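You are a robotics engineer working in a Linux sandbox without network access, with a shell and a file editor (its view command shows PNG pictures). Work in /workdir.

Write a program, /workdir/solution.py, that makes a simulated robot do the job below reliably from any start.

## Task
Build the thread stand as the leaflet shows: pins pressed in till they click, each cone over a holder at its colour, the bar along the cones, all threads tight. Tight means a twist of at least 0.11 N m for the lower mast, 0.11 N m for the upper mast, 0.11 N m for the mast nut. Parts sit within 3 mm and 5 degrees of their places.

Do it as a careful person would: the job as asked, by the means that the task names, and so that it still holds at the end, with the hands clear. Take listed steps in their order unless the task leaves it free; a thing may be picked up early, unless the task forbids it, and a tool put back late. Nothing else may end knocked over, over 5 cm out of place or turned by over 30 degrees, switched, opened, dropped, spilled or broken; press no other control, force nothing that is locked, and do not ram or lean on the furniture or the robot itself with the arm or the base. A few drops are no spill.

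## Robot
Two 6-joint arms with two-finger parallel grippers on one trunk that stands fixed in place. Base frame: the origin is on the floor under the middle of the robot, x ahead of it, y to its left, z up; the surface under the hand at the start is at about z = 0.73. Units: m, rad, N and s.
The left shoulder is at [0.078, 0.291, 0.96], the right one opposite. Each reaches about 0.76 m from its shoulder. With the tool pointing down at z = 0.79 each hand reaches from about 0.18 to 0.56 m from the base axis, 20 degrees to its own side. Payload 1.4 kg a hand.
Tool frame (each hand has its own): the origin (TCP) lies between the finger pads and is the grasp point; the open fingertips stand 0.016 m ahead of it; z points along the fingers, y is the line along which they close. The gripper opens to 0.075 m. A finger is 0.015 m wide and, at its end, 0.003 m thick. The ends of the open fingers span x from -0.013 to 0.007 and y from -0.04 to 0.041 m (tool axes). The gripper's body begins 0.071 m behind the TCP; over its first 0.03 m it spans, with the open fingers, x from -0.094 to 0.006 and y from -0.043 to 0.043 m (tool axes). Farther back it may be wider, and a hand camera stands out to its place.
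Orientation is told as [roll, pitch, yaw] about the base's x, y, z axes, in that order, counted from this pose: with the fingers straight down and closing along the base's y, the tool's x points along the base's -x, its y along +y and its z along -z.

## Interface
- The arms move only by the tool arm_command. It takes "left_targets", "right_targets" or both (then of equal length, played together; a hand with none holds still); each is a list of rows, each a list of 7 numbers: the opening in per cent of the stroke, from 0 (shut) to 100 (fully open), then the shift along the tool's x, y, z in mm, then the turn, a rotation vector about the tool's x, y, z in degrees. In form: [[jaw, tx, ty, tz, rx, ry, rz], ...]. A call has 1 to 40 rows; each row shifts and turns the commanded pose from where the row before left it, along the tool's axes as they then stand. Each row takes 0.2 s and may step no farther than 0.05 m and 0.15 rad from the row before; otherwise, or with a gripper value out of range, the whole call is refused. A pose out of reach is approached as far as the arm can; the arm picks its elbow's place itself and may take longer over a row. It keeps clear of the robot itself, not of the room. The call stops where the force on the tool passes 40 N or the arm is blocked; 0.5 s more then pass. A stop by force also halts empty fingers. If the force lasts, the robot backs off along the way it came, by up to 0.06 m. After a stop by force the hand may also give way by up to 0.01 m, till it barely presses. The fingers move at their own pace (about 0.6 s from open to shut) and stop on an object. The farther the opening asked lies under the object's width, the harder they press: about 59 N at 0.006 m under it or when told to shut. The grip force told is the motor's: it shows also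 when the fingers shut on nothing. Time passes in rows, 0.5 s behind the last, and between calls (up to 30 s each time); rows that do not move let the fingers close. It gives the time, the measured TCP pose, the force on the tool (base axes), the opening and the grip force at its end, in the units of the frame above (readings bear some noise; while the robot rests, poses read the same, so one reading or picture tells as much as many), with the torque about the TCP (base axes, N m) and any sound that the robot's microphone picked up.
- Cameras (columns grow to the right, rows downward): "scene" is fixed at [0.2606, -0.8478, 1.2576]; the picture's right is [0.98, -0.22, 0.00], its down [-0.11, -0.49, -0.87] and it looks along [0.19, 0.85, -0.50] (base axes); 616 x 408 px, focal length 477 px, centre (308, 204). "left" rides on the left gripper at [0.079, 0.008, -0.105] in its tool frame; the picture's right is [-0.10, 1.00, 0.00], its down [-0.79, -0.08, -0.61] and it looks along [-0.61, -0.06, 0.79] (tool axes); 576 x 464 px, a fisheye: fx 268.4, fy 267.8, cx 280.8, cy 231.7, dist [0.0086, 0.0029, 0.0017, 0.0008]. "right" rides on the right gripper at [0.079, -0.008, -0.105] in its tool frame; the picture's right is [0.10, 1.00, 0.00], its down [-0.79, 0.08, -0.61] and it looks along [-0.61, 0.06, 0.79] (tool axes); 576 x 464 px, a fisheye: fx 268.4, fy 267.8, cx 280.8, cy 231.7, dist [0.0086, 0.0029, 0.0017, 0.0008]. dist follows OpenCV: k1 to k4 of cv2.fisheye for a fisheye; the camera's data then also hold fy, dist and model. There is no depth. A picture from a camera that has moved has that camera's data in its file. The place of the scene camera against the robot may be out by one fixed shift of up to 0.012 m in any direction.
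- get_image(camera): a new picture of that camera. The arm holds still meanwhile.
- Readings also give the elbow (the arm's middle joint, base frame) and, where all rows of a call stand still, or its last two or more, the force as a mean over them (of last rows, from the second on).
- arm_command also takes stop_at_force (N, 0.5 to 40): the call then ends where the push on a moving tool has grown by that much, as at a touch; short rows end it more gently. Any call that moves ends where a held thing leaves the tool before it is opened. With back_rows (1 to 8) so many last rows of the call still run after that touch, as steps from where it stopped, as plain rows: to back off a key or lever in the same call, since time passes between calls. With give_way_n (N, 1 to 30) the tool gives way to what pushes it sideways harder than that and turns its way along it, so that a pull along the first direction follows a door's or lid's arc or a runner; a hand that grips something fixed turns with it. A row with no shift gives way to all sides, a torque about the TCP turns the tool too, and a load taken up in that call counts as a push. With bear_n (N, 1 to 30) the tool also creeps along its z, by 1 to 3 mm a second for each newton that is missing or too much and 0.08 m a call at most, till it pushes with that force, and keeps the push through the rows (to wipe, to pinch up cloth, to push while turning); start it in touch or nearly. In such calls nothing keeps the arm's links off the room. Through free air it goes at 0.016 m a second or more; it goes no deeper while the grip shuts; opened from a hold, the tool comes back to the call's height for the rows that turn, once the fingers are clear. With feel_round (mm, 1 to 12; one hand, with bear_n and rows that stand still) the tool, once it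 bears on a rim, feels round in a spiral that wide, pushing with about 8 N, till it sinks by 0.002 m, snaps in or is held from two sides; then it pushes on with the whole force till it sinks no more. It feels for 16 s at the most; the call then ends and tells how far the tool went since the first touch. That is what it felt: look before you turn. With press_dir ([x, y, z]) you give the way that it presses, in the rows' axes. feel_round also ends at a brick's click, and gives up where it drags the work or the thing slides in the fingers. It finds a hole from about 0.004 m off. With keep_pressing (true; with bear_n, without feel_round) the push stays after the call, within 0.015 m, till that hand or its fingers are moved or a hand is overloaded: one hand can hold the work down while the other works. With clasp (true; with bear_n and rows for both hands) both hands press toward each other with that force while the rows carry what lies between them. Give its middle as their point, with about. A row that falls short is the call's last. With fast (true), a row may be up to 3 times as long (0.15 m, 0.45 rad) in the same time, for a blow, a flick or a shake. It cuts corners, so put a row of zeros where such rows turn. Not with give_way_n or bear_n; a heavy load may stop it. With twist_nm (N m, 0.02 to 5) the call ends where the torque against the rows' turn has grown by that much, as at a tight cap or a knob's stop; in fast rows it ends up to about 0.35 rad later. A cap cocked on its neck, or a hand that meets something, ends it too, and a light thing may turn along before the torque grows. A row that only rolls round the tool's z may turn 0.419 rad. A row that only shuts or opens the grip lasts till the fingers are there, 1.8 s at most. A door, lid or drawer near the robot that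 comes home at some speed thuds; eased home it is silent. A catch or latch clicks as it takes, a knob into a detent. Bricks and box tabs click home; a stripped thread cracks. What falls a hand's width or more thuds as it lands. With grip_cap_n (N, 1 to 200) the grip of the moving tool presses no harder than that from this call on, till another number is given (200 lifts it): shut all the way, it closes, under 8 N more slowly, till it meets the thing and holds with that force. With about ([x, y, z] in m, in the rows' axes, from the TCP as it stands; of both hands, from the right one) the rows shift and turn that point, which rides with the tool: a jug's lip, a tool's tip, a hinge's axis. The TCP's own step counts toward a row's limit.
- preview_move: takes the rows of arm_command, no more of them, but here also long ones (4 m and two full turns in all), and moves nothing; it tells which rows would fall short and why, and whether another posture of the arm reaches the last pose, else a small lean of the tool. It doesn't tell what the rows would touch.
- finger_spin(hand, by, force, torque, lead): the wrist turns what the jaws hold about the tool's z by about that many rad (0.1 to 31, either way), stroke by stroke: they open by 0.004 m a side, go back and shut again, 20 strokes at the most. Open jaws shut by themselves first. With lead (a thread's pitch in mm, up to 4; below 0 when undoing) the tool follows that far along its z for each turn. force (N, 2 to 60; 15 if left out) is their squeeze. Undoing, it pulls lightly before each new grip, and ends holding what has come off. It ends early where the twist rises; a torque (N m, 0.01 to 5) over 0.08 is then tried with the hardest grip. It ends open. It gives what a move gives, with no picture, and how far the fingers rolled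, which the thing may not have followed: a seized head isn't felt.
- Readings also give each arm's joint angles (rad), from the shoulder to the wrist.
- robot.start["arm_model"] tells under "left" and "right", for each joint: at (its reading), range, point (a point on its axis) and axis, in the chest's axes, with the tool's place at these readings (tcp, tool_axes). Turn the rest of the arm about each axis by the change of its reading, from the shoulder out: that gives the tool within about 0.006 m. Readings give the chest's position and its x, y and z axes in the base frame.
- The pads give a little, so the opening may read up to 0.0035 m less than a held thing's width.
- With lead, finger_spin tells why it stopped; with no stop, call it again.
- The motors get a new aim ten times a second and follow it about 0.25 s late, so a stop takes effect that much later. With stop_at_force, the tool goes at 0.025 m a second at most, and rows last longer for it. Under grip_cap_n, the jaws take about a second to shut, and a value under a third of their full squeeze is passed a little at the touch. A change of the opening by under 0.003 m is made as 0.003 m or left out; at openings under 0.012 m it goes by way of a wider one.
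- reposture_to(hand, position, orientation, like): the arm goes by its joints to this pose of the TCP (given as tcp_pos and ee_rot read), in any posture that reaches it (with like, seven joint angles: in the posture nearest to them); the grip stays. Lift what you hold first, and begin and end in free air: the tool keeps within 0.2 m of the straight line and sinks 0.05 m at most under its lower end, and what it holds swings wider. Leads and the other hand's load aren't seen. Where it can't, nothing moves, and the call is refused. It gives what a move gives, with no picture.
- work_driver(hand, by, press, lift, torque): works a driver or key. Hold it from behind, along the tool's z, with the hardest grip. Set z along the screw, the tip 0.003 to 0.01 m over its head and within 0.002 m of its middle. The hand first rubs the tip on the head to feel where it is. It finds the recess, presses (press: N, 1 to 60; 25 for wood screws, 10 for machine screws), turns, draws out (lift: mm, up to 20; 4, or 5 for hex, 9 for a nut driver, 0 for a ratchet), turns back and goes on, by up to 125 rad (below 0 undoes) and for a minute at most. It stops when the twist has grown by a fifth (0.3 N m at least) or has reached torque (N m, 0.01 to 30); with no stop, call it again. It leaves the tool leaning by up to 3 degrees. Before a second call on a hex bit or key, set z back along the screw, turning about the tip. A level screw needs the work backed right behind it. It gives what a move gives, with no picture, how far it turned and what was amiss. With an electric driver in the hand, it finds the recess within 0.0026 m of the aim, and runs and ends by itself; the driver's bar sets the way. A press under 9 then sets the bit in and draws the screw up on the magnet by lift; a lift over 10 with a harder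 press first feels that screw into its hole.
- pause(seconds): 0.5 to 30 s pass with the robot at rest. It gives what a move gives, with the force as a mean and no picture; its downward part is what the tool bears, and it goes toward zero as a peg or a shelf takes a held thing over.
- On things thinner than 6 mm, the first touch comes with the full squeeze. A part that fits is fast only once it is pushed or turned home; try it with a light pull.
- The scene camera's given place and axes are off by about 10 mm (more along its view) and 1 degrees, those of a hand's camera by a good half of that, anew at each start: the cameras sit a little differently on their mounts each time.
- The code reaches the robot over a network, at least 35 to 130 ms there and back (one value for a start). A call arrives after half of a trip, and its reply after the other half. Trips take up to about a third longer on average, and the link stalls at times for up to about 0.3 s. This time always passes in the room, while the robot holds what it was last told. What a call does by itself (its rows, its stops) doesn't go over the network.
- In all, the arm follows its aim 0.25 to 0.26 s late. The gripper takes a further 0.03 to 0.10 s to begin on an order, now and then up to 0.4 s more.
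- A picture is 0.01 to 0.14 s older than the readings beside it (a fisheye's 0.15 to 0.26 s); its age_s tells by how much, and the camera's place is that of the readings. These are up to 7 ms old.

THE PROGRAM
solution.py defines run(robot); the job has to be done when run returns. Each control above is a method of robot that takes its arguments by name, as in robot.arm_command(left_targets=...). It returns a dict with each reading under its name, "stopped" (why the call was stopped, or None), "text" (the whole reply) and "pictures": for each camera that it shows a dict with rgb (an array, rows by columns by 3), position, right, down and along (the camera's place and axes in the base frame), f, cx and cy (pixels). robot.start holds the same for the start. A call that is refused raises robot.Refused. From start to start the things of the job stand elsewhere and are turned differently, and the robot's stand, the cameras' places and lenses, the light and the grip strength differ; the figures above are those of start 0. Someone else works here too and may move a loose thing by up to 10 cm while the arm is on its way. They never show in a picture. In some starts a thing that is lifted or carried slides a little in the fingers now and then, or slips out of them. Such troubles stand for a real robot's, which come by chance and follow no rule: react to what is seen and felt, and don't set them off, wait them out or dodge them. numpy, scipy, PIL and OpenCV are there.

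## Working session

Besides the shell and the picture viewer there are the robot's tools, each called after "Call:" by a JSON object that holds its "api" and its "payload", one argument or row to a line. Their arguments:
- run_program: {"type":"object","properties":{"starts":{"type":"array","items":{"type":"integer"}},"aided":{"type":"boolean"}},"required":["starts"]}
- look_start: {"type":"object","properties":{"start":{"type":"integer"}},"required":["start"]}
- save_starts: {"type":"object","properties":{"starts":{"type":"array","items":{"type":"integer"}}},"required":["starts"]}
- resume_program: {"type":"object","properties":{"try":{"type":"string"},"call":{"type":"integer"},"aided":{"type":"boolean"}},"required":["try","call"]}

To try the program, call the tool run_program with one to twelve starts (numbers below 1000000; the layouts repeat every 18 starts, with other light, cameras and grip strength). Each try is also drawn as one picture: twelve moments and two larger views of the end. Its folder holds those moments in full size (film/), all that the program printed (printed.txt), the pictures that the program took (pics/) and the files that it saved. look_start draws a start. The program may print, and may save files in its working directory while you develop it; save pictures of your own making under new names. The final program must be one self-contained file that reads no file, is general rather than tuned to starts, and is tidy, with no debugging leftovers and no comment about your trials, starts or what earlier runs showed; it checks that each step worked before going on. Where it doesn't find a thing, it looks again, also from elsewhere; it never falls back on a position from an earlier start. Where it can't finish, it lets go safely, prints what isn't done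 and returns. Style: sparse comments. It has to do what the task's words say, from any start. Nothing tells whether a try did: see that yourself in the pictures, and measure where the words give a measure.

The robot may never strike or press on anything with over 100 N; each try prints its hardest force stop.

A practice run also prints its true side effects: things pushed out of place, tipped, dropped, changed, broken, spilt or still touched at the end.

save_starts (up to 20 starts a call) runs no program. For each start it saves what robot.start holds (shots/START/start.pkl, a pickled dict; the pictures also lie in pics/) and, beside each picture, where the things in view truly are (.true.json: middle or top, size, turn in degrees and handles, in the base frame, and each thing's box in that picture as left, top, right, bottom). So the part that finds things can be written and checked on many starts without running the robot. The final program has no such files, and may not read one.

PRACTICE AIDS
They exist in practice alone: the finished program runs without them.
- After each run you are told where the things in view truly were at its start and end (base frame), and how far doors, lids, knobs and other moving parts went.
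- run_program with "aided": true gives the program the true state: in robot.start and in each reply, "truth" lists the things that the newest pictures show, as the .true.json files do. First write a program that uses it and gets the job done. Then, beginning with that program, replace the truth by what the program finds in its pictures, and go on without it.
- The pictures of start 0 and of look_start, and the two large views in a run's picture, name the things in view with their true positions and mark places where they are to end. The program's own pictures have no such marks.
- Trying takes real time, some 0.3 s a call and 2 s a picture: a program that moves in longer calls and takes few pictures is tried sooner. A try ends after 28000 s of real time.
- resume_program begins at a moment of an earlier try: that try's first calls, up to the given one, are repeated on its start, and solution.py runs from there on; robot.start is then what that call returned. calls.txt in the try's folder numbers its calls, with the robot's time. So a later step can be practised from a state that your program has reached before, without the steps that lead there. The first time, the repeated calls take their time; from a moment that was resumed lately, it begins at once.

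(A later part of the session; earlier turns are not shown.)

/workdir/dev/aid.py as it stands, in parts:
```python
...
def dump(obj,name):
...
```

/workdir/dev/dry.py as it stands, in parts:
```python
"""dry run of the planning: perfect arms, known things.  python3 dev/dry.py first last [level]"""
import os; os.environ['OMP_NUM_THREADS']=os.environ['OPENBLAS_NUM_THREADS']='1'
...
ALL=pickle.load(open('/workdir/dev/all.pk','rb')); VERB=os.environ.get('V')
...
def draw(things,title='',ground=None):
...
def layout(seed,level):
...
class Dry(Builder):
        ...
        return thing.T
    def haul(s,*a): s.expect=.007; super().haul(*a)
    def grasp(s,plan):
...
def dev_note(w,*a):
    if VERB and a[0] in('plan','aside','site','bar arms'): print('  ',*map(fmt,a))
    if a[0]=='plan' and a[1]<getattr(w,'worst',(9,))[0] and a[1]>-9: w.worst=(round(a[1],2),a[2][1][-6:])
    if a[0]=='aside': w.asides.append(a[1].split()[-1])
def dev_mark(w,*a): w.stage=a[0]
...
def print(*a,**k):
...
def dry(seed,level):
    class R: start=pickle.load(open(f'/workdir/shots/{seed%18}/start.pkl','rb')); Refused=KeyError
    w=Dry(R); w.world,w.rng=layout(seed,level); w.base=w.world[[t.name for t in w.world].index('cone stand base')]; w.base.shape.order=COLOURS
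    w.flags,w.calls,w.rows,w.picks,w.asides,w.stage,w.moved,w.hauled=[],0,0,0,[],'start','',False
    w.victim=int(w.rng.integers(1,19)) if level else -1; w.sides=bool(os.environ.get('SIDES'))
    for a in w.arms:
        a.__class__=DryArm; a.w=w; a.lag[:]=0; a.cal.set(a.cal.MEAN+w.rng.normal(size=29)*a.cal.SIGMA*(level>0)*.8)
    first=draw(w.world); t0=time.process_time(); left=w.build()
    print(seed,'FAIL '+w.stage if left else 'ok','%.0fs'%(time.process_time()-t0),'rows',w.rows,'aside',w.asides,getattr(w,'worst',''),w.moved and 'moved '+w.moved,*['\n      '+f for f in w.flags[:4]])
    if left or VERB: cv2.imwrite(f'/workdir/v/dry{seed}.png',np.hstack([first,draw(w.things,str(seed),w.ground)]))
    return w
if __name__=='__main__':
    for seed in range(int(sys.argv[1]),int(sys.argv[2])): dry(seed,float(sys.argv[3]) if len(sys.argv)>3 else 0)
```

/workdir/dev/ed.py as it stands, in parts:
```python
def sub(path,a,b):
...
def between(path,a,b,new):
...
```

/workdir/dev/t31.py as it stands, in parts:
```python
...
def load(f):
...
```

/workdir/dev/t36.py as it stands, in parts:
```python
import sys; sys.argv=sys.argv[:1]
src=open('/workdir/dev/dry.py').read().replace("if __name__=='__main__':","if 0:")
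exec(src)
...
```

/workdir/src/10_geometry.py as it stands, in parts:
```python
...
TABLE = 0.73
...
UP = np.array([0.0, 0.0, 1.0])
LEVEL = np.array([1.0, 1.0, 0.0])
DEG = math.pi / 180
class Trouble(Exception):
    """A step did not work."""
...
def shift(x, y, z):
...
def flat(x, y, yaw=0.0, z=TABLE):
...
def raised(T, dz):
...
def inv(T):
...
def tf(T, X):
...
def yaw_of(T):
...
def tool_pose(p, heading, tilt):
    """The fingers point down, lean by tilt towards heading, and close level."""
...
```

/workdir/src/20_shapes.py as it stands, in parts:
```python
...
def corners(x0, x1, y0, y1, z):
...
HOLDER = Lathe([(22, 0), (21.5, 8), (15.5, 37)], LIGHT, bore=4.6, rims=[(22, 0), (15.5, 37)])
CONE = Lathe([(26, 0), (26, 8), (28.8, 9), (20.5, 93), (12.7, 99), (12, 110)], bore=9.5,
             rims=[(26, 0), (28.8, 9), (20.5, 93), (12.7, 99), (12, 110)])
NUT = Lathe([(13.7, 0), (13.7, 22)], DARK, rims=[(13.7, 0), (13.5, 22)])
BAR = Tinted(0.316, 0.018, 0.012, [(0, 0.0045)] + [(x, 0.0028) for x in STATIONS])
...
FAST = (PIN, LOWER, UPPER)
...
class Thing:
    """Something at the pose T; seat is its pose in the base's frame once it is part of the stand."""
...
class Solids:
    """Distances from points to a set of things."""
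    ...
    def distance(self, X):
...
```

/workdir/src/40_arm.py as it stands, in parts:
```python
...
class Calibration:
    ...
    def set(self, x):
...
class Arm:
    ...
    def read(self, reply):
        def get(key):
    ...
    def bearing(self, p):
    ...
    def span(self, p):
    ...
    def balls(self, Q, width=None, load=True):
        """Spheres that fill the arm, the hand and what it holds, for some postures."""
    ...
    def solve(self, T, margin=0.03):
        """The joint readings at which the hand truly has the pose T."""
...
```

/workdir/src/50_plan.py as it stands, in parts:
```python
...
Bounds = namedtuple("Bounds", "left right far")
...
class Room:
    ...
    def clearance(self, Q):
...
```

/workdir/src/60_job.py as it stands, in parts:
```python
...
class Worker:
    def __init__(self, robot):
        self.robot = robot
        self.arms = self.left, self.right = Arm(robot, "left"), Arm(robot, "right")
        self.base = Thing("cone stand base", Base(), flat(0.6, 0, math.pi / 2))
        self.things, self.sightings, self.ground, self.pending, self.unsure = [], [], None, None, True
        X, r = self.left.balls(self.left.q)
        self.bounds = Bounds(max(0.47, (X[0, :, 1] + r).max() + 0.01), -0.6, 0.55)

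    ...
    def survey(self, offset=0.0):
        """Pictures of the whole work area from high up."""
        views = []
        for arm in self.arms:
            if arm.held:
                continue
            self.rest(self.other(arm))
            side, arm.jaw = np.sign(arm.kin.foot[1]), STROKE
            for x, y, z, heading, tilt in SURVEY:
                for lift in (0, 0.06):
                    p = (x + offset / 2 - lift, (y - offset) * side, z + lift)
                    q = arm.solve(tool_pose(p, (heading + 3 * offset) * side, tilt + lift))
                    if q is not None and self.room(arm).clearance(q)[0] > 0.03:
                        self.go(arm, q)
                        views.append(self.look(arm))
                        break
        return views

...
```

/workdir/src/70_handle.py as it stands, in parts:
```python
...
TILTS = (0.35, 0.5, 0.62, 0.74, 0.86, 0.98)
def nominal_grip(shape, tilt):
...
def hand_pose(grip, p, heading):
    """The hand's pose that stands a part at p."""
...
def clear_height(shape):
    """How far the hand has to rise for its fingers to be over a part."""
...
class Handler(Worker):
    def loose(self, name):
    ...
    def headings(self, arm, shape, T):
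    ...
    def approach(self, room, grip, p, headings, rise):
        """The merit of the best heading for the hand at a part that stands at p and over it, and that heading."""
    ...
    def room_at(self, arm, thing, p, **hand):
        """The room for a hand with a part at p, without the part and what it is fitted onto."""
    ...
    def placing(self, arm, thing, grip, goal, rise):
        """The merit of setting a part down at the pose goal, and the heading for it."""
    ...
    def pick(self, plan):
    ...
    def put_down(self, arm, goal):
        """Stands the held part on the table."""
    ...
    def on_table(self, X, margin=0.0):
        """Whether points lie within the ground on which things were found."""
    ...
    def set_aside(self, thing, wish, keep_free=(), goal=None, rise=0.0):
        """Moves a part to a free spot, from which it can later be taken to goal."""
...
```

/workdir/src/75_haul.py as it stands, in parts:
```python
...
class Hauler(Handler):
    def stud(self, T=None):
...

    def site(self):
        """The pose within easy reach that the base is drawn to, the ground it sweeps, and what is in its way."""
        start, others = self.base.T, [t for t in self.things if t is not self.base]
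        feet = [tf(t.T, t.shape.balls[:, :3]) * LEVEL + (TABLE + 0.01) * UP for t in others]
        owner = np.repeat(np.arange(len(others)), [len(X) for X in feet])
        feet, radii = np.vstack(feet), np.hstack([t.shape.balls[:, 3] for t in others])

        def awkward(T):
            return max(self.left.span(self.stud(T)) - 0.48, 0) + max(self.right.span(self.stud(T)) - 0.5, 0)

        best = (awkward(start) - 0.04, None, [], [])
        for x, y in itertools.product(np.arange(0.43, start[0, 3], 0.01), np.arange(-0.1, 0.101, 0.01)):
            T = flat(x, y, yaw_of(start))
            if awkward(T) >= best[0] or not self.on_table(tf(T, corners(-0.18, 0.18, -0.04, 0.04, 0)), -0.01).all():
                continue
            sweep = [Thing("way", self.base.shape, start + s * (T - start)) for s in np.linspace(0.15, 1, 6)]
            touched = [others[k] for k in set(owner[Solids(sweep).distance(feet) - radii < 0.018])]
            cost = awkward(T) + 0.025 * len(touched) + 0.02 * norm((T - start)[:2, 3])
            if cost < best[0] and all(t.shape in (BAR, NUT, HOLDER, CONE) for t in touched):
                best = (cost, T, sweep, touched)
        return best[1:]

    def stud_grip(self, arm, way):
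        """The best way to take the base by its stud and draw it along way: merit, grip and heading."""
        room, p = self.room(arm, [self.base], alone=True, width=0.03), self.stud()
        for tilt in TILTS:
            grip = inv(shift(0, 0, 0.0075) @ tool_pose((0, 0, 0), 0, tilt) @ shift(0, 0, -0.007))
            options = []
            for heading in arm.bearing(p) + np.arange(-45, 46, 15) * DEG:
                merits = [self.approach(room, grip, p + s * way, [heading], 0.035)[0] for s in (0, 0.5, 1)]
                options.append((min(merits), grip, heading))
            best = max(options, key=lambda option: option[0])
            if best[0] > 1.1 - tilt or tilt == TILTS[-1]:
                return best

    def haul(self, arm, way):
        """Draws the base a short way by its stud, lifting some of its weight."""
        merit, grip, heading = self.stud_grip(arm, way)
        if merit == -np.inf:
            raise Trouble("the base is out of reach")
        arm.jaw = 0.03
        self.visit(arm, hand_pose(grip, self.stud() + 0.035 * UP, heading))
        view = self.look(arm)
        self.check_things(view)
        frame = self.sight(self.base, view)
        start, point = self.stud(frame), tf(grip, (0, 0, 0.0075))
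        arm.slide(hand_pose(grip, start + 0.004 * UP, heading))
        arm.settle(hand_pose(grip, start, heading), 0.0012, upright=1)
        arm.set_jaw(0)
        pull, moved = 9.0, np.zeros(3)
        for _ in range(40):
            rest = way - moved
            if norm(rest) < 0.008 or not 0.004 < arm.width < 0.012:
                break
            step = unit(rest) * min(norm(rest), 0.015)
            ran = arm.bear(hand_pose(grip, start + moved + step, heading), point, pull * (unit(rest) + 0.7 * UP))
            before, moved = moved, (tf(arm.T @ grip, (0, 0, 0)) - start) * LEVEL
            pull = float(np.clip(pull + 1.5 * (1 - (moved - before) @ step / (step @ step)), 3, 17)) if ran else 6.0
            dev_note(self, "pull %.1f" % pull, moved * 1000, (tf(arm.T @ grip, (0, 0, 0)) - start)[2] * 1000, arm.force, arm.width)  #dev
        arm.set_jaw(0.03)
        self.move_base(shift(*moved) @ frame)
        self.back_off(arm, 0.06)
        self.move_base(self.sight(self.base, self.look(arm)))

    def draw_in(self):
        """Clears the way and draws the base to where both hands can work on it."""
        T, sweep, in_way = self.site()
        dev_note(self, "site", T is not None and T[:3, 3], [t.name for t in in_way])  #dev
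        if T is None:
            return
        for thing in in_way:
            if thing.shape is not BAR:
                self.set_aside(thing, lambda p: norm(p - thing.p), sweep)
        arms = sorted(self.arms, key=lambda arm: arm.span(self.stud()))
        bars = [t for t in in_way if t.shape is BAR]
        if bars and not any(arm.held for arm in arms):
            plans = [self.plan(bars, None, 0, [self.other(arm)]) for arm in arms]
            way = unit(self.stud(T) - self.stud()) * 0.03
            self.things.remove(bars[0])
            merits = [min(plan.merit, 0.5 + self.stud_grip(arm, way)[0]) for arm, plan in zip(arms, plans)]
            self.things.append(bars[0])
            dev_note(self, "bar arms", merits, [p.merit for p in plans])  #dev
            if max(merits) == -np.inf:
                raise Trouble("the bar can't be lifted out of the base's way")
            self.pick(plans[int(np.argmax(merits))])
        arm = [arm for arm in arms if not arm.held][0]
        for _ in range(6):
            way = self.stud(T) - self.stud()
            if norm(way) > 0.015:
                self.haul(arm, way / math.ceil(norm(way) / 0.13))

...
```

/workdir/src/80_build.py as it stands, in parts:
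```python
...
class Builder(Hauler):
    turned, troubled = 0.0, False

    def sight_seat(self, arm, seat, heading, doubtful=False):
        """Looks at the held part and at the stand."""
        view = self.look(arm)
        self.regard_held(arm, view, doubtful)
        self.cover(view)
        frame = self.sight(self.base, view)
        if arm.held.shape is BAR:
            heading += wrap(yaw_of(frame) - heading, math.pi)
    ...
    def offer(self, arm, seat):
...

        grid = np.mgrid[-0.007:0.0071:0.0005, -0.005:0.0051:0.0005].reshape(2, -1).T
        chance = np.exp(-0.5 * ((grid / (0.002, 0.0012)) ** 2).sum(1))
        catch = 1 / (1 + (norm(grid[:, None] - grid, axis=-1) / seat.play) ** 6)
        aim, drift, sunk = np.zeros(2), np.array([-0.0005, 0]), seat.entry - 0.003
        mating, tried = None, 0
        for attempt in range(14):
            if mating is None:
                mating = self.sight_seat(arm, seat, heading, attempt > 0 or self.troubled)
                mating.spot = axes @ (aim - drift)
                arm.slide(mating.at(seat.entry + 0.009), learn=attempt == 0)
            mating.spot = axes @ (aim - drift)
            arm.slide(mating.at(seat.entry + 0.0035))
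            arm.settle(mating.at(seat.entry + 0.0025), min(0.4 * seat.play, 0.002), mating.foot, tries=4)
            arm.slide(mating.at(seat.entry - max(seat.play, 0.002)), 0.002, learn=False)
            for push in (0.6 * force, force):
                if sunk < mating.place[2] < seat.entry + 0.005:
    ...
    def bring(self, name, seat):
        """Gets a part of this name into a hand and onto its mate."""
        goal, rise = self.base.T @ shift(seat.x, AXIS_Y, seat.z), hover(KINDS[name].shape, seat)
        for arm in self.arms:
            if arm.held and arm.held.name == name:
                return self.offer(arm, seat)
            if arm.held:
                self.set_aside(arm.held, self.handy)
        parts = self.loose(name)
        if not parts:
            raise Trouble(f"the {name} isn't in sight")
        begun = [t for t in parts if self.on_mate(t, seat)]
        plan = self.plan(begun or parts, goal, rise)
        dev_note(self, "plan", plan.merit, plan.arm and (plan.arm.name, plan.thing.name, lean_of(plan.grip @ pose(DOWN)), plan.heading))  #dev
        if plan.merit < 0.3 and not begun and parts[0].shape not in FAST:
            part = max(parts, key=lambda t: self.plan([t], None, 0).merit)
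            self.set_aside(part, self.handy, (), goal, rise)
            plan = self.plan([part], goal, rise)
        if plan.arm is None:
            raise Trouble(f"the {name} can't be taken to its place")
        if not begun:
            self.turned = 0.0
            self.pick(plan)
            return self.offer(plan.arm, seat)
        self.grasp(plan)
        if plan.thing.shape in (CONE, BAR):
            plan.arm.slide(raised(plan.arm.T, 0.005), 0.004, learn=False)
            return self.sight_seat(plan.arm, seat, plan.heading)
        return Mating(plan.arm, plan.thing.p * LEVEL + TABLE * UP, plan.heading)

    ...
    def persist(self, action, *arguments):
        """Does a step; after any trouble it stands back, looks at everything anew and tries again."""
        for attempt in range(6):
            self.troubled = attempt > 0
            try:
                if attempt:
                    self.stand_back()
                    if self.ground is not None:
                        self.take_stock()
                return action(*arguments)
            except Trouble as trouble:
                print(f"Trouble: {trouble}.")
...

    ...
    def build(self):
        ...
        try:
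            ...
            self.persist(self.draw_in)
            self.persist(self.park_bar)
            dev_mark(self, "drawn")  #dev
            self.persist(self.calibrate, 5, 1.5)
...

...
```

View /workdir/v/lay.png

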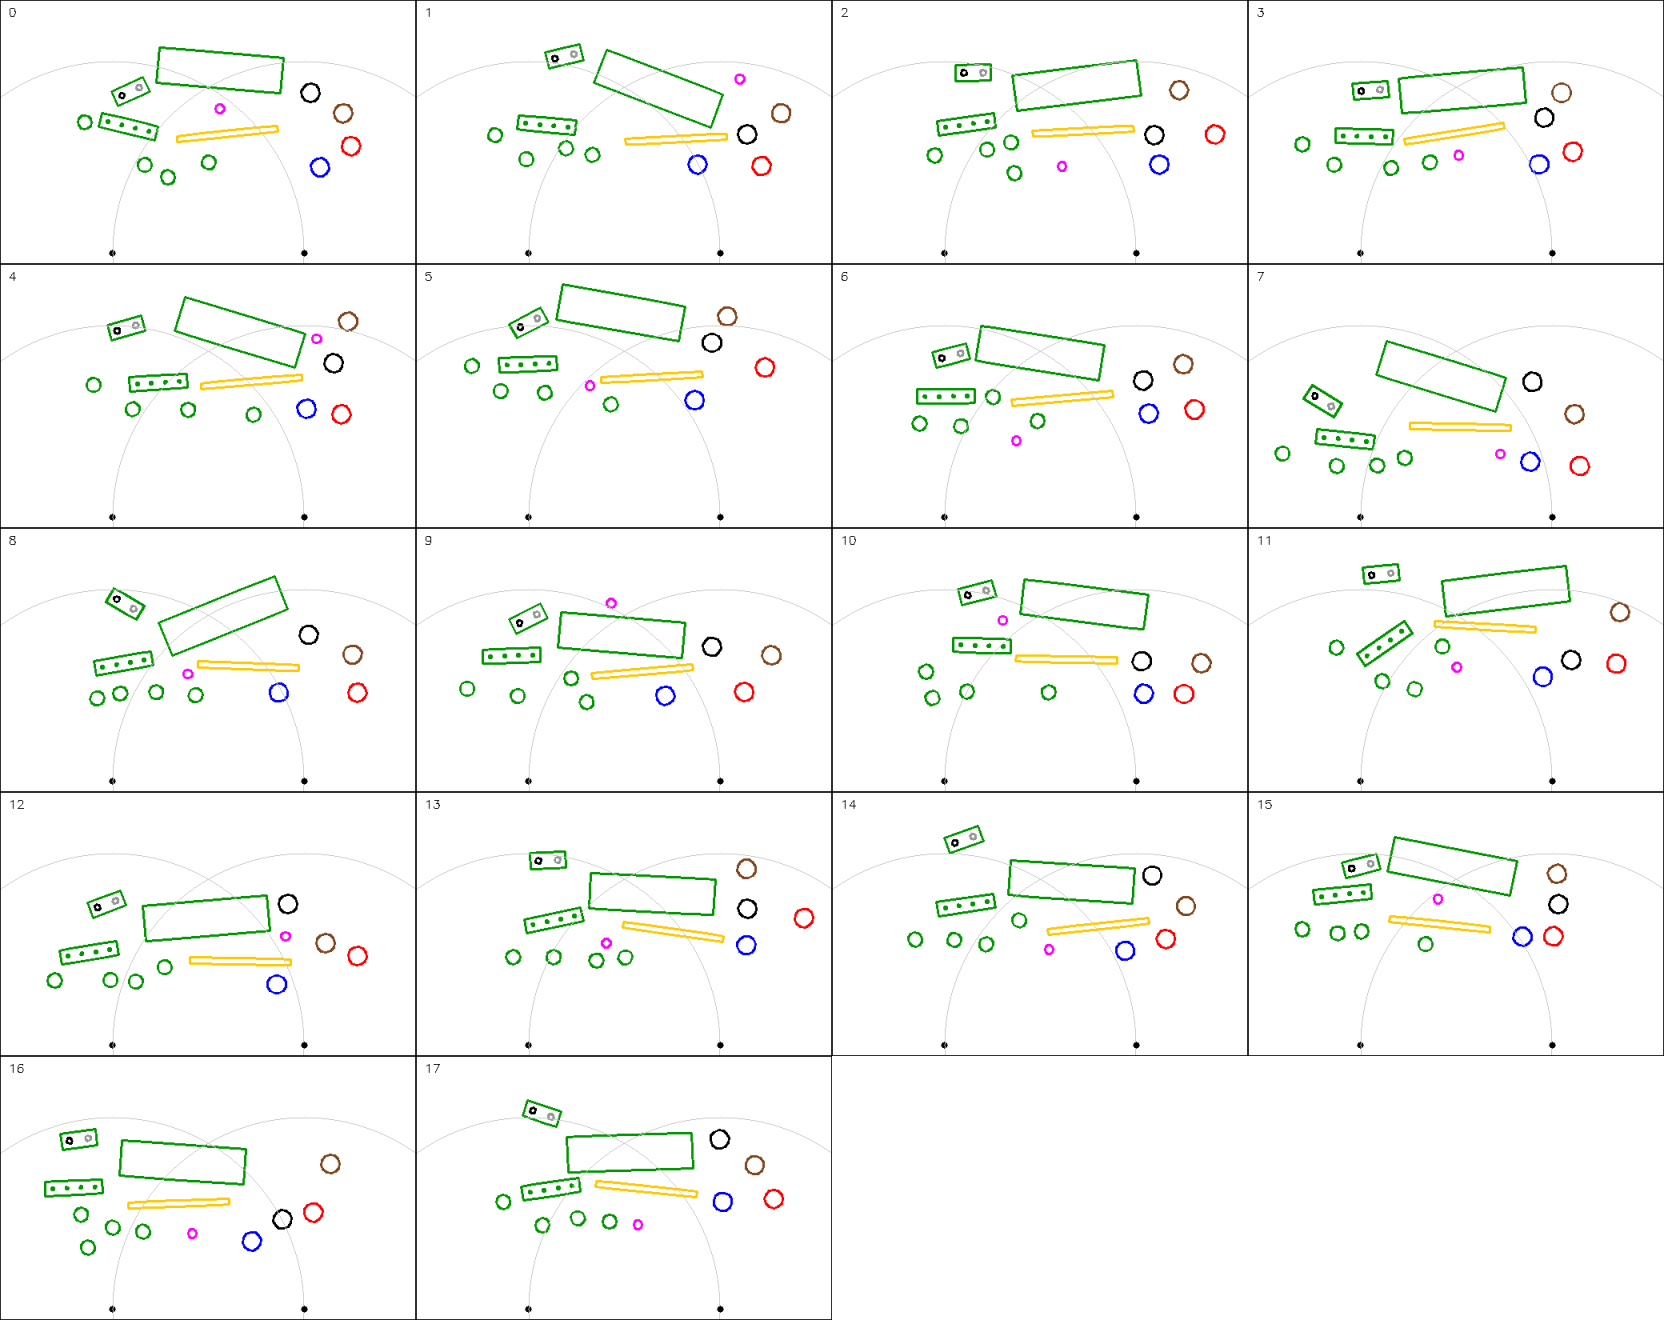

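```bash
cd /workdir; cp -r src /tmp/src_ctxA; python3 - <<'E'
exec(open('dev/ed.py').read())
between('src/75_haul.py','    def site(self):','    def stud_grip(','''    def sites(self, reluctance):
        """Where the base may be drawn to and the bar be laid in front of it, best first; each part to move costs."""
        start, bars = self.base.T, self.loose("thread guide bar")
        others = [t for t in self.things if t is not self.base and t.shape is not BAR]
        owner = np.repeat(np.arange(len(others)), [len(t.shape.balls) for t in others])
        feet = np.vstack([tf(t.T, t.shape.balls[:, :3]) for t in others]) * LEVEL + (TABLE + 0.01) * UP
        radii = np.hstack([t.shape.balls[:, 3] for t in others])

        def touched(ground):
            found = {others[k] for k in set(owner[Solids(ground).distance(feet) - radii < 0.02])}
            return found if all(t.shape in (NUT, HOLDER, CONE) for t in found) else None

        spots = [(0, Thing("bar", BAR, bar.T), set()) for bar in bars]
        along = np.outer(np.linspace(-0.15, 0.15, 11), (1, 0, 0)) + 0.01 * UP
        for x, y, yaw in itertools.product(np.arange(0.26, 0.5, 0.015), np.arange(-6, 7) * 0.02, range(70, 111, 10)):
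            spot = Thing("bar", BAR, flat(x, y, yaw * DEG))
            X = tf(spot.T, along)
            if bars and self.on_table(X[3:8], -0.005).all() and self.on_table(X, -0.035).all():
                spots.append((1 + abs(y) + 0.003 * abs(yaw - 90), spot, touched([spot])))
        spots = [spot for spot in spots if spot[2] is not None]
        X = np.array([tf(spot.T, along) for _, spot, _ in spots]).reshape(-1, len(along), 3)
        options = []
        for x, y in [start[:2, 3], *itertools.product(np.arange(0.43, start[0, 3], 0.01), np.arange(-10, 11) * 0.01)]:
            T = flat(x, y, yaw_of(start))
            way = norm((T - start)[:2, 3])
            sweep = [Thing("way", self.base.shape, start + s * (T - start)) for s in np.linspace(1, 0.15, 6)]
            in_way = touched(sweep) if way else set()
            if in_way is None or way and not self.on_table(tf(T, corners(-0.18, 0.18, -0.04, 0.04, 0)), -0.01).all():
                continue
            left, right = (arm.span(self.stud(T)) for arm in self.arms)
            cost = max(left - 0.48, 0) + max(right - 0.5, 0) + 3 * max(min(left, right) - 0.52, 0) + 0.02 * way
            gaps = Solids(sweep).distance(X)
            free = np.flatnonzero((gaps.min(1) > 0.028) & (gaps[:, 3:8].min(1) > 0.045))
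            for moves, spot, more in [spots[k] for k in free] if bars else [(0, None, set())]:
                moves += len(in_way | more) + 1.5 * (way > 0)
                options.append((cost + reluctance * moves, T, spot, sweep, in_way | more))
        return sorted(options, key=lambda option: option[0])

''')
between('src/75_haul.py','    def draw_in(self):',None,'''    def choose_site(self):
        """The best site for which the hands can get the bar to its spot and, later, from there to the mast."""
        known, judged = self.things, {}
        for _, T, spot, sweep, in_way in self.sites(0.015 * (1 + self.attempt)):
            bar = spot and self.loose("thread guide bar")[0]
            if spot is None or spot.T is bar.T:
                return T, None, sweep + [spot] * bool(spot), in_way
            if spot not in judged and len(judged) < 40:
                self.things = [t for t in known if t not in in_way]
                judged[spot] = self.plan([bar], spot.T, 0.03).merit
                self.things = known
            if judged.get(spot, 0) > 0.4:
                return T, spot.T, sweep + [spot], in_way
        return self.base.T, None, [], ()

    def draw_in(self):
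        """Clears the way and draws the base to where both hands can work on it."""
        self.empty_hands()
        T, spot, ground, in_way = self.choose_site()
        dev_note(self, "site", self.stud(T), [a.span(self.stud(T)) for a in self.arms], spot is not None and (spot[:2, 3], yaw_of(spot)), [t.name for t in in_way])  #dev
        for thing in sorted(in_way, key=lambda t: -t.shape.height):
            self.set_aside(thing, lambda p: norm(p - thing.p), ground)
        if spot is not None:
            plan = self.plan(self.loose("thread guide bar"), spot, 0.03)
            if plan.arm is None:
                raise Trouble("the bar can't be moved out of the base's way")
            self.pick(plan)
            self.put_down(plan.arm, spot)
        for _ in range(6):
            way = self.stud(T) - self.stud()
            if norm(way) > 0.015:
                self.haul(way / math.ceil(norm(way) / 0.13))
''')
sub('src/75_haul.py','''    def haul(self, arm, way):
        """Draws the base a short way by its stud, lifting some of its weight."""
        merit, grip, heading = self.stud_grip(arm, way)
''','''    def haul(self, way):
        """Draws the base a short way by its stud, lifting some of its weight."""
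        merit, arm, grip, heading = max((self.stud_grip(arm, way) for arm in self.arms), key=lambda option: option[0])
''')
between('src/75_haul.py','    def stud_grip(','    def haul(','''    def stud_grip(self, arm, way):
        """The best way for an arm to take the base by its stud and draw it along way: merit, arm, grip, heading."""
        room, p, best = self.room(arm, [self.base], alone=True, width=0.03), self.stud(), (-np.inf, arm, None, None)
        for tilt, aside in itertools.product(TILTS, np.arange(-45, 46, 15) * DEG):
            grip = inv(shift(0, 0, 0.0075) @ tool_pose((0, 0, 0), 0, tilt) @ shift(0, 0, -0.007))
            heading = arm.bearing(p) + aside
            if 1 - tilt > best[0]:
                merit = min(self.approach(room, grip, p + s * way, [heading], 0.035)[0] for s in (0, 0.5, 1)) - tilt
                best = max(best, (merit, arm, grip, heading), key=lambda option: option[0])
        return best

''')
sub('src/80_build.py','''            self.persist(self.park_bar)
''','')
sub('src/80_build.py','''    turned, troubled = 0.0, False
''','''    turned = 0.0
''')
sub('src/80_build.py','attempt > 0 or self.troubled','attempt + self.attempt > 0')
sub('src/80_build.py','''        for attempt in range(6):
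            self.troubled = attempt > 0
            try:
                if attempt:
''','''        for self.attempt in range(6):
            try:
                if self.attempt:
''')
sub('src/60_job.py','''[], [], None, None, True
''','''[], [], None, None, True
        self.attempt = 0
''')
sub('src/80_build.py','''        for arm in self.arms:
            if arm.held:
                self.set_aside(arm.held, lambda p: norm(p - arm.T[:3, 3]))
        for arm''','''        self.empty_hands()
        for arm''')
open('src/70_handle.py','a').write('''
    def empty_hands(self):
        for arm in self.arms:
            if arm.held:
                self.set_aside(arm.held, lambda p: norm(p - arm.T[:3, 3]))
''')
s=open('src/70_handle.py').read().replace('\n\n\n\n    def empty_hands','\n\n    def empty_hands').replace('\n\n\n    def empty_hands','\n\n    def empty_hands'); open('src/70_handle.py','w').write(s)
sub('dev/dry.py',"    if a[0]=='aside': w.asides","    if a[0]=='site': w.asides.append('site %.2f %.2f'%tuple(a[2])+' bar'*bool(a[3]))\n    if a[0]=='aside': w.asides")
E
tail -12 src/70_handle.py; head -5 src/75_haul.py; cat dev/off.py | head -8
(python3 dev/dry.py 0 9 > /tmp/d1.txt 2>&1 &) ; timeout 550 python3 dev/dry.py 9 18 > /tmp/d2.txt 2>&1; sleep 20; cat /tmp/d1.txt /tmp/d2.txt
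```

```text
        merit, there, spot = best
        dev_note(self, "aside", thing.name, merit, judged, spot is not None and (spot[:3, 3], yaw_of(spot), there.arm.name))  #dev
        if spot is None:
            raise Trouble(f"there is no free spot for the {thing.name}")
        if not holder:
            self.pick(there)
        self.put_down(there.arm, spot)

    def empty_hands(self):
        for arm in self.arms:
            if arm.held:
                self.set_aside(arm.held, lambda p: norm(p - arm.T[:3, 3]))


# ---------------------------------------------------------------- bringing the base within reach

class Hauler(Handler):
import glob,sys,time
for p in sorted(glob.glob('/workdir/src/*.py'))+['/workdir/dev/aid.py']: exec(compile(open(p).read(),p,'exec'))
SETS=sorted(glob.glob('/workdir/runs/0*/data.pk'))
def load(path):
    d=undump(path); w=d['w']; w.things=[]; G=w.base.T@inv(d['B0'])
    for v in d["sv"]+d["cv"]: revive(v); v.hands=[h+(None,None) if len(h)==4 else h for h in v.hands]; w.cover(v)
    T=truth_things(d['truth'])
    for t in d['truth']:
0 ok 18s rows 4631 aside ['site 0.53 0.44 bar', 'nut'] (np.float64(1.26), 'd cone') 
1 ok 14s rows 4531 aside ['site 0.54 0.52 bar'] (np.float64(1.39), 'de bar') 
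2 ok 17s rows 4779 aside ['site 0.53 0.43 bar', 'holder', 'holder'] (np.float64(1.22), 'd cone') 
3 ok 15s rows 4492 aside ['site 0.52 0.49 bar'] (np.float64(1.21), 'de bar') 
4 ok 16s rows 4686 aside ['site 0.61 0.52 bar', 'holder', 'cone'] (np.float64(1.21), 'de bar') 
5 ok 21s rows 4966 aside ['site 0.54 0.51 bar', 'cone', 'holder', 'nut', 'cone'] (np.float64(1.01), 'holder') 
6 FAIL s9 181s rows 3312 aside ['site 0.50 0.46 bar', 'holder', 'holder', 'holder', 'holder', 'holder', 'holder', 'holder', 'holder'] (np.float64(1.55), 'holder')  
      s9: there is no free spot for the cone holder @set_aside<bring<mount<persist
7 FAIL s8 200s rows 2942 aside ['site 0.48 0.49 bar', 'holder', 'holder', 'holder', 'holder', 'holder', 'holder'] (np.float64(0.98), 'holder')  
      s8: there is no free spot for the cone holder @set_aside<bring<mount<persist
8 ok 17s rows 4855 aside ['site 0.53 0.47 bar', 'holder', 'nut'] (np.float64(1.45), 'st nut') 
9 FAIL s15 422s rows 3982 aside ['site 0.48 0.49 bar', 'cone', 'holder', 'nut', 'nut', 'nut', 'nut', 'nut', 'nut'] (np.float64(1.34), 'de bar')  
      s15: there is no free spot for the mast nut @set_aside<bring<mount<persist
```

```bash
cd /workdir; pkill -f dry.py; cat > dev/t37.py <<'E'
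import sys; seed=int(sys.argv[1]); level=float(sys.argv[2]) if len(sys.argv)>2 else 0
exec(open('/workdir/dev/dry.py').read().replace("if __name__=='__main__':","if 0:"))
_sa=Builder.set_aside
def sa(s,thing,wish,keep=(),goal=None,rise=0):
    if goal is not None:
        print('goal',goal[:3,3],thing.name,[t.p for t in s.loose(thing.name)])
        for arm in s.arms:
            print(arm.name,'span',arm.span(goal[:3,3]),'place',[round(s.placing(arm,thing,nominal_grip(thing.shape,t),goal,rise)[0],2) for t in TILTS])
            for th in s.loose(thing.name): print('   pick',arm.span(th.p),[round(s.approach(s.room_at(arm,th,th.p),nominal_grip(th.shape,t),th.p,s.headings(arm,th.shape,th.T),clear_height(th.shape))[0],2) for t in TILTS])
        cv2.imwrite(f'/workdir/v/dry{seed}.png',draw(s.things,str(seed),s.ground)); pickle.dump(0,open('/tmp/x','wb')); globals()['W']=s; globals()['G']=goal; globals()['TH']=thing; raise SystemExit
    return _sa(s,thing,wish,keep,goal,rise)
Builder.set_aside=sa
np.set_printoptions(legacy='1.25')
dry(seed,level)
E
for s in 6 7 9; do python3 dev/t37.py $s; done; python3 dev/show.py v/m.png 3 1 v/dry6.png v/dry7.png v/dry9.png
```

```text
6 ok 15s rows 4640 aside ['site 0.50 0.46 bar', 'holder', 'holder'] (1.18, 'd cone') 
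goal [0.47 0.08 0.75] cone holder [array([0.22, 0.37, 0.73]), array([0.22, 0.25, 0.73])]
left span 0.4622784359884109 place [-inf, 0.65, 0.84, 0.88, 0.8, 0.7]
   pick 0.17491543671157214 [-inf, -inf, -inf, -inf, -inf, -inf]
   pick 0.16889881586322622 [-inf, -inf, -inf, -inf, -inf, -inf]
right span 0.5546881307161554 place [-inf, -inf, -inf, -inf, -inf, -inf]
   pick 0.6914299747624485 [-inf, -inf, -inf, -inf, -inf, -inf]
   pick 0.568864491772865 [-inf, -inf, -inf, -inf, -inf, -inf]
goal [0.44 0.01 0.97] mast nut [array([0.61, 0.04, 0.73])]
left span 0.4746025421240044 place [0.26, 1.0, 1.0, 1.0, 1.0, 1.0]
   pick 0.612024122415098 [-inf, -inf, -inf, -inf, -inf, -inf]
right span 0.489996195786265 place [-inf, 1.0, 1.0, 1.0, 1.0, 1.0]
   pick 0.6501959368172419 [-inf, -inf, -inf, -inf, -inf, -inf]
```

View /workdir/v/m.png

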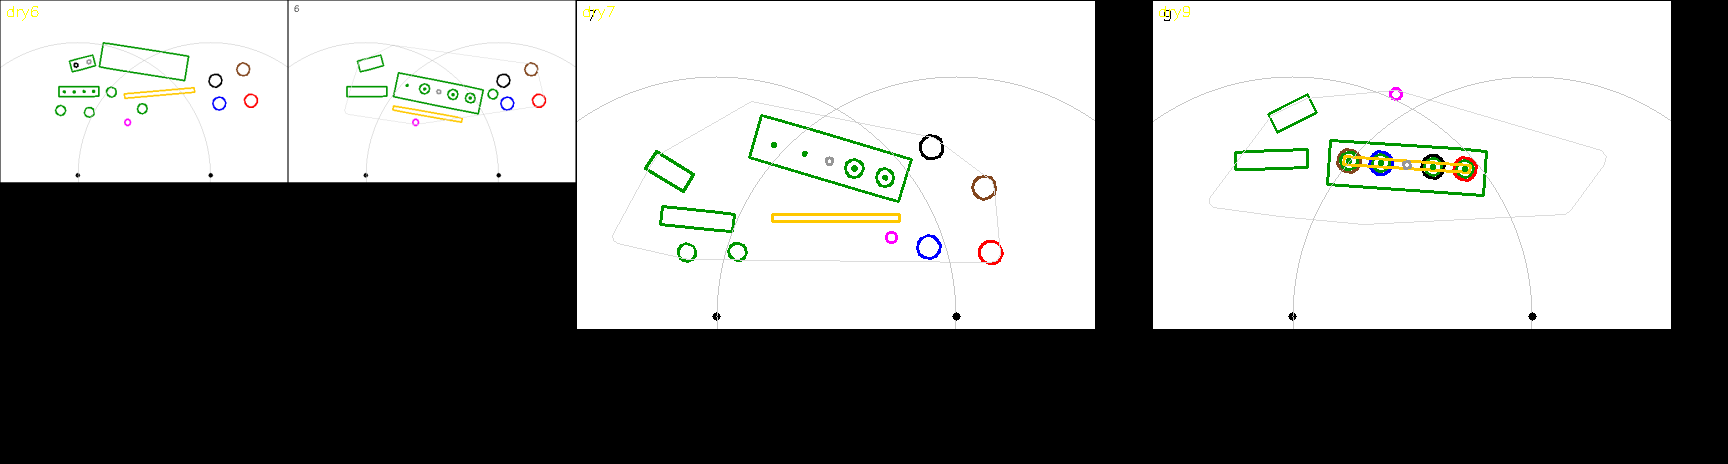

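```bash
cd /workdir; cat > dev/t38.py <<'E'
exec(open('/workdir/dev/dry.py').read().replace("if __name__=='__main__':","if 0:"))
class R: start=pickle.load(open('/workdir/shots/7/start.pkl','rb')); Refused=KeyError
w=Dry(R); w.things,_=layout(7,0); w.unsure=False; w.bounds=Bounds(.62,-.6,.7)
print(w.left.kin.limit)
for th in w.loose('cone holder'):
    print(th.p)
    arm=w.left; room=w.room_at(arm,th,th.p)
    for tilt in (-.3,-.15,0,.17,.35,.5):
        row=[]
        for d in range(-150,151,30):
            g=nominal_grip(HOLDER,tilt); Q=[arm.solve(raised(hand_pose(g,th.p,arm.bearing(th.p)+d*DEG),dz),.07) for dz in (0,.047)]
            row.append('  --' if any(q is None for q in Q) else '%4.0f'%(room.clearance(Q).min()*1e3))
        print('  %5.2f'%tilt,*row)
E
python3 dev/t38.py; ls shots/7 shots/7/pics 2>/dev/null
```

```text
[[-2.58  3.02]
 [-1.54  2.06]
 [ 0.03  3.05]
 [-1.54  1.54]
 [ 0.03  3.11]
 [-2.06  2.06]]
[0.26 0.54 0.73]
  -0.30   --    7    7    7  -26  -67  -89  -87  -61  -18   --
  -0.15   --  -10    6    7  -19  -50  -67  -65  -45  -13   --
   0.00   --  -27   -5    6  -11  -31  -42  -41  -29   -8   --
   0.17   --   --  -16    6   -3  -18  -13  -17  -15   --   --
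   0.35   --   --  -26   -1    2   -7    3   -3   -6   --   --
   0.50   --   --  -32   -6    6  -10    6  -12    3   --   --
[0.22 0.37 0.73]
  -0.30   --  -17   -8  -16   -7  -17   -6   -5  -28  -57   --
  -0.15   --  -16   -3  -16  -16  -16  -14   -6  -31  -61   --
   0.00   --  -16   -8  -28  -28  -28  -27   -7  -27  -55   --
   0.17   --   --   -6  -17  -44  -44  -38   -8  -31   --   --
   0.35   --   --  -10  -24  -64  -64  -47   -9  -27   --   --
   0.50   --   --  -14  -23   --   --   --  -10  -21   --   --
[0.22 0.25 0.73]
  -0.30   --  -64  -36   -1    5   -5   -7   -9  -11  -25   --
  -0.15   --  -59  -33   -3   -7  -16  -16  -16   -6  -24   --
   0.00   --  -53  -31   -5  -20  -28  -28  -28   -6  -22   --
   0.17   --   --  -27   -7  -32  -44  -44  -44  -11   --   --
   0.35   --   --  -22   -9  -42  -64  -64  -64  -16   --   --
   0.50   --   --  -18  -11   --   --   --  -73  -19   --   --
[0.24 0.16 0.73]
  -0.30   --  -46  -32    5    8    8    8    7    5    5   --
  -0.15   --  -38  -28    6    7    6  -10  -10    7    7   --
   0.00   --  -30  -23    6    6   -9  -28  -28   -5    6   --
   0.17   --   --  -16    6    6  -23  -44  -44  -15   --   --
   0.35   --   --   -7    5    6  -35  -63  -59  -25   --   --
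   0.50   --   --    1    1    6  -43  -73  -68  -31   --   --
shots/7:
pics
start.pkl

shots/7/pics:
000_left.json
000_left.png
000_left.true.json
000_right.json
000_right.png
000_right.true.json
000_scene.json
000_scene.png
000_scene.true.json
```

```bash
cd /workdir; python3 dev/show.py v/m.png 3 1 shots/7/pics/000_scene.png shots/7/pics/000_left.png shots/7/pics/000_right.png; python3 -c "
import json
for t in json.load(open('shots/7/pics/000_scene.true.json')): print(t if 'holder' in str(t) else '',end='')
"; cat shots/7/pics/000_scene.json
```

```text
{"position": [0.038, -0.8168, 1.0789], "right": [0.9468, -0.3219, 0.0], "down": [-0.088, -0.2589, -0.9619], "along": [0.3096, 0.9107, -0.2735], "f": 553.4, "cx": 308.0, "cy": 204.0, "age_s": 0.069}
```

View /workdir/v/m.png

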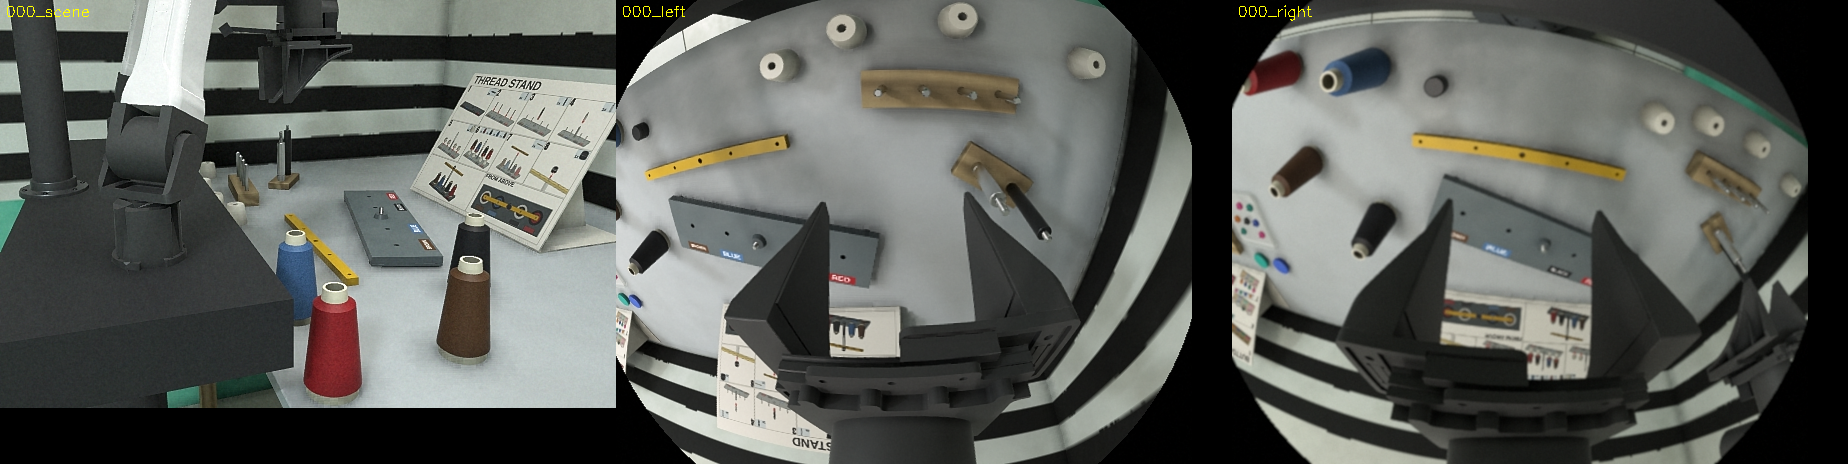

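```bash
cd /workdir; cat > dev/t38.py <<'E'
exec(open('/workdir/dev/dry.py').read().replace("if __name__=='__main__':","if 0:"))
class R: start=pickle.load(open('/workdir/shots/7/start.pkl','rb')); Refused=KeyError
w=Dry(R); w.things,_=layout(7,0); w.unsure=False; w.bounds=Bounds(.62,-.6,.7)
H=w.loose('cone holder')[1:3]
w.things=[t for t in w.things if t.shape not in FAST and t.shape is not HOLDER]
for th in H:
    print(th.p)
    arm=w.left; room=w.room_at(arm,th,th.p,width=.056)
    print('       ',*['%4d'%d for d in range(-135,136,15)])
    for tilt in (-.45,-.3,-.15,0,.17,.35,.5):
        row=[]
        for d in range(-135,136,15):
            g=nominal_grip(HOLDER,tilt); Q=[arm.solve(raised(hand_pose(g,th.p,arm.bearing(th.p)+d*DEG),dz),.07) for dz in (0.005,.047)]
            row.append('  --' if any(q is None for q in Q) else '%4.0f'%(room.clearance(Q).min()*1e3))
        print('  %5.2f'%tilt,*row)
print(sorted((round(t[1][0,3],3),s,t[0][-6:]) for s in range(18) for t in ALL[s] if t[1][0,3]<.29))
E
python3 dev/t38.py
```

```text
[0.22 0.37 0.73]
        -135 -120 -105  -90  -75  -60  -45  -30  -15    0   15   30   45   60   75   90  105  120  135
  -0.45   --  -12    3    7    7    7    7    7    7    7    7    7   10    1  -11  -25  -41  -50   --
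  -0.30  -34  -12    2   10   11    4   -0   -2   -2   -2   -1    3    8   -0  -11  -26  -41  -53  -70
  -0.15   --  -11    0    7   -4  -11  -11  -11  -11  -11  -11  -10    0   -1  -13  -26  -35  -56   --
   0.00   --  -10   -1    3  -12  -23  -23  -23  -23  -23  -23  -23   -9   -2  -12  -23  -38  -52   --
   0.17   --   --   -3   -1   -5  -17  -39  -39  -39  -39  -39  -38  -15   -3  -13  -28  -38   --   --
   0.35   --   --   -5   -6   -7  -24  -35  -59  -59  -59  -59  -47  -20   -4  -12  -22  -29   --   --
   0.50   --   --   --   -9  -10  -23  -39   --   --   --   --   --  -24   -5   -9  -17   --   --   --
[0.22 0.25 0.73]
        -135 -120 -105  -90  -75  -60  -45  -30  -15    0   15   30   45   60   75   90  105  120  135
  -0.45   --  -66  -51  -32   -8    5   14   10    5    7    8    7    7    8    5    7    0  -21   --
  -0.30   --  -61  -49  -31   -8    4   12   11    4   -0   -2   -2   -2    0    5    8   -0  -20   --
  -0.15  -60  -56  -45  -29   -8    2    9   -4  -11  -11  -11  -11  -11  -11   -9    3   -1  -19  -38
   0.00   --  -50  -41  -26   -7    0   -0  -20  -23  -23  -23  -23  -23  -23  -23   -6   -2  -17   --
   0.17   --   --  -34  -22   -6   -2   -8  -32  -39  -39  -39  -39  -39  -39  -34  -11   -2   --   --
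   0.35   --   --  -26  -18   -5   -4  -15  -42  -59  -59  -59  -59  -59  -59  -43  -16   -3   --   --
   0.50   --   --   --  -13   -5   -6  -20   --   --   --   --   --  -78  -73  -49  -19   --   --   --
[(np.float64(0.219), 7, 'd cone'), (np.float64(0.219), 7, 'holder'), (np.float64(0.22), 7, 'holder'), (np.float64(0.232), 7, 'd cone'), (np.float64(0.244), 7, 'holder'), (np.float64(0.248), 12, 'd cone'), (np.float64(0.251), 16, 'holder'), (np.float64(0.256), 7, 'st nut'), (np.float64(0.258), 7, 'holder'), (np.float64(0.258), 12, 'holder'), (np.float64(0.261), 12, 'holder'), (np.float64(0.262), 12, 'holder'), (np.float64(0.271), 16, 'd cone')]
```

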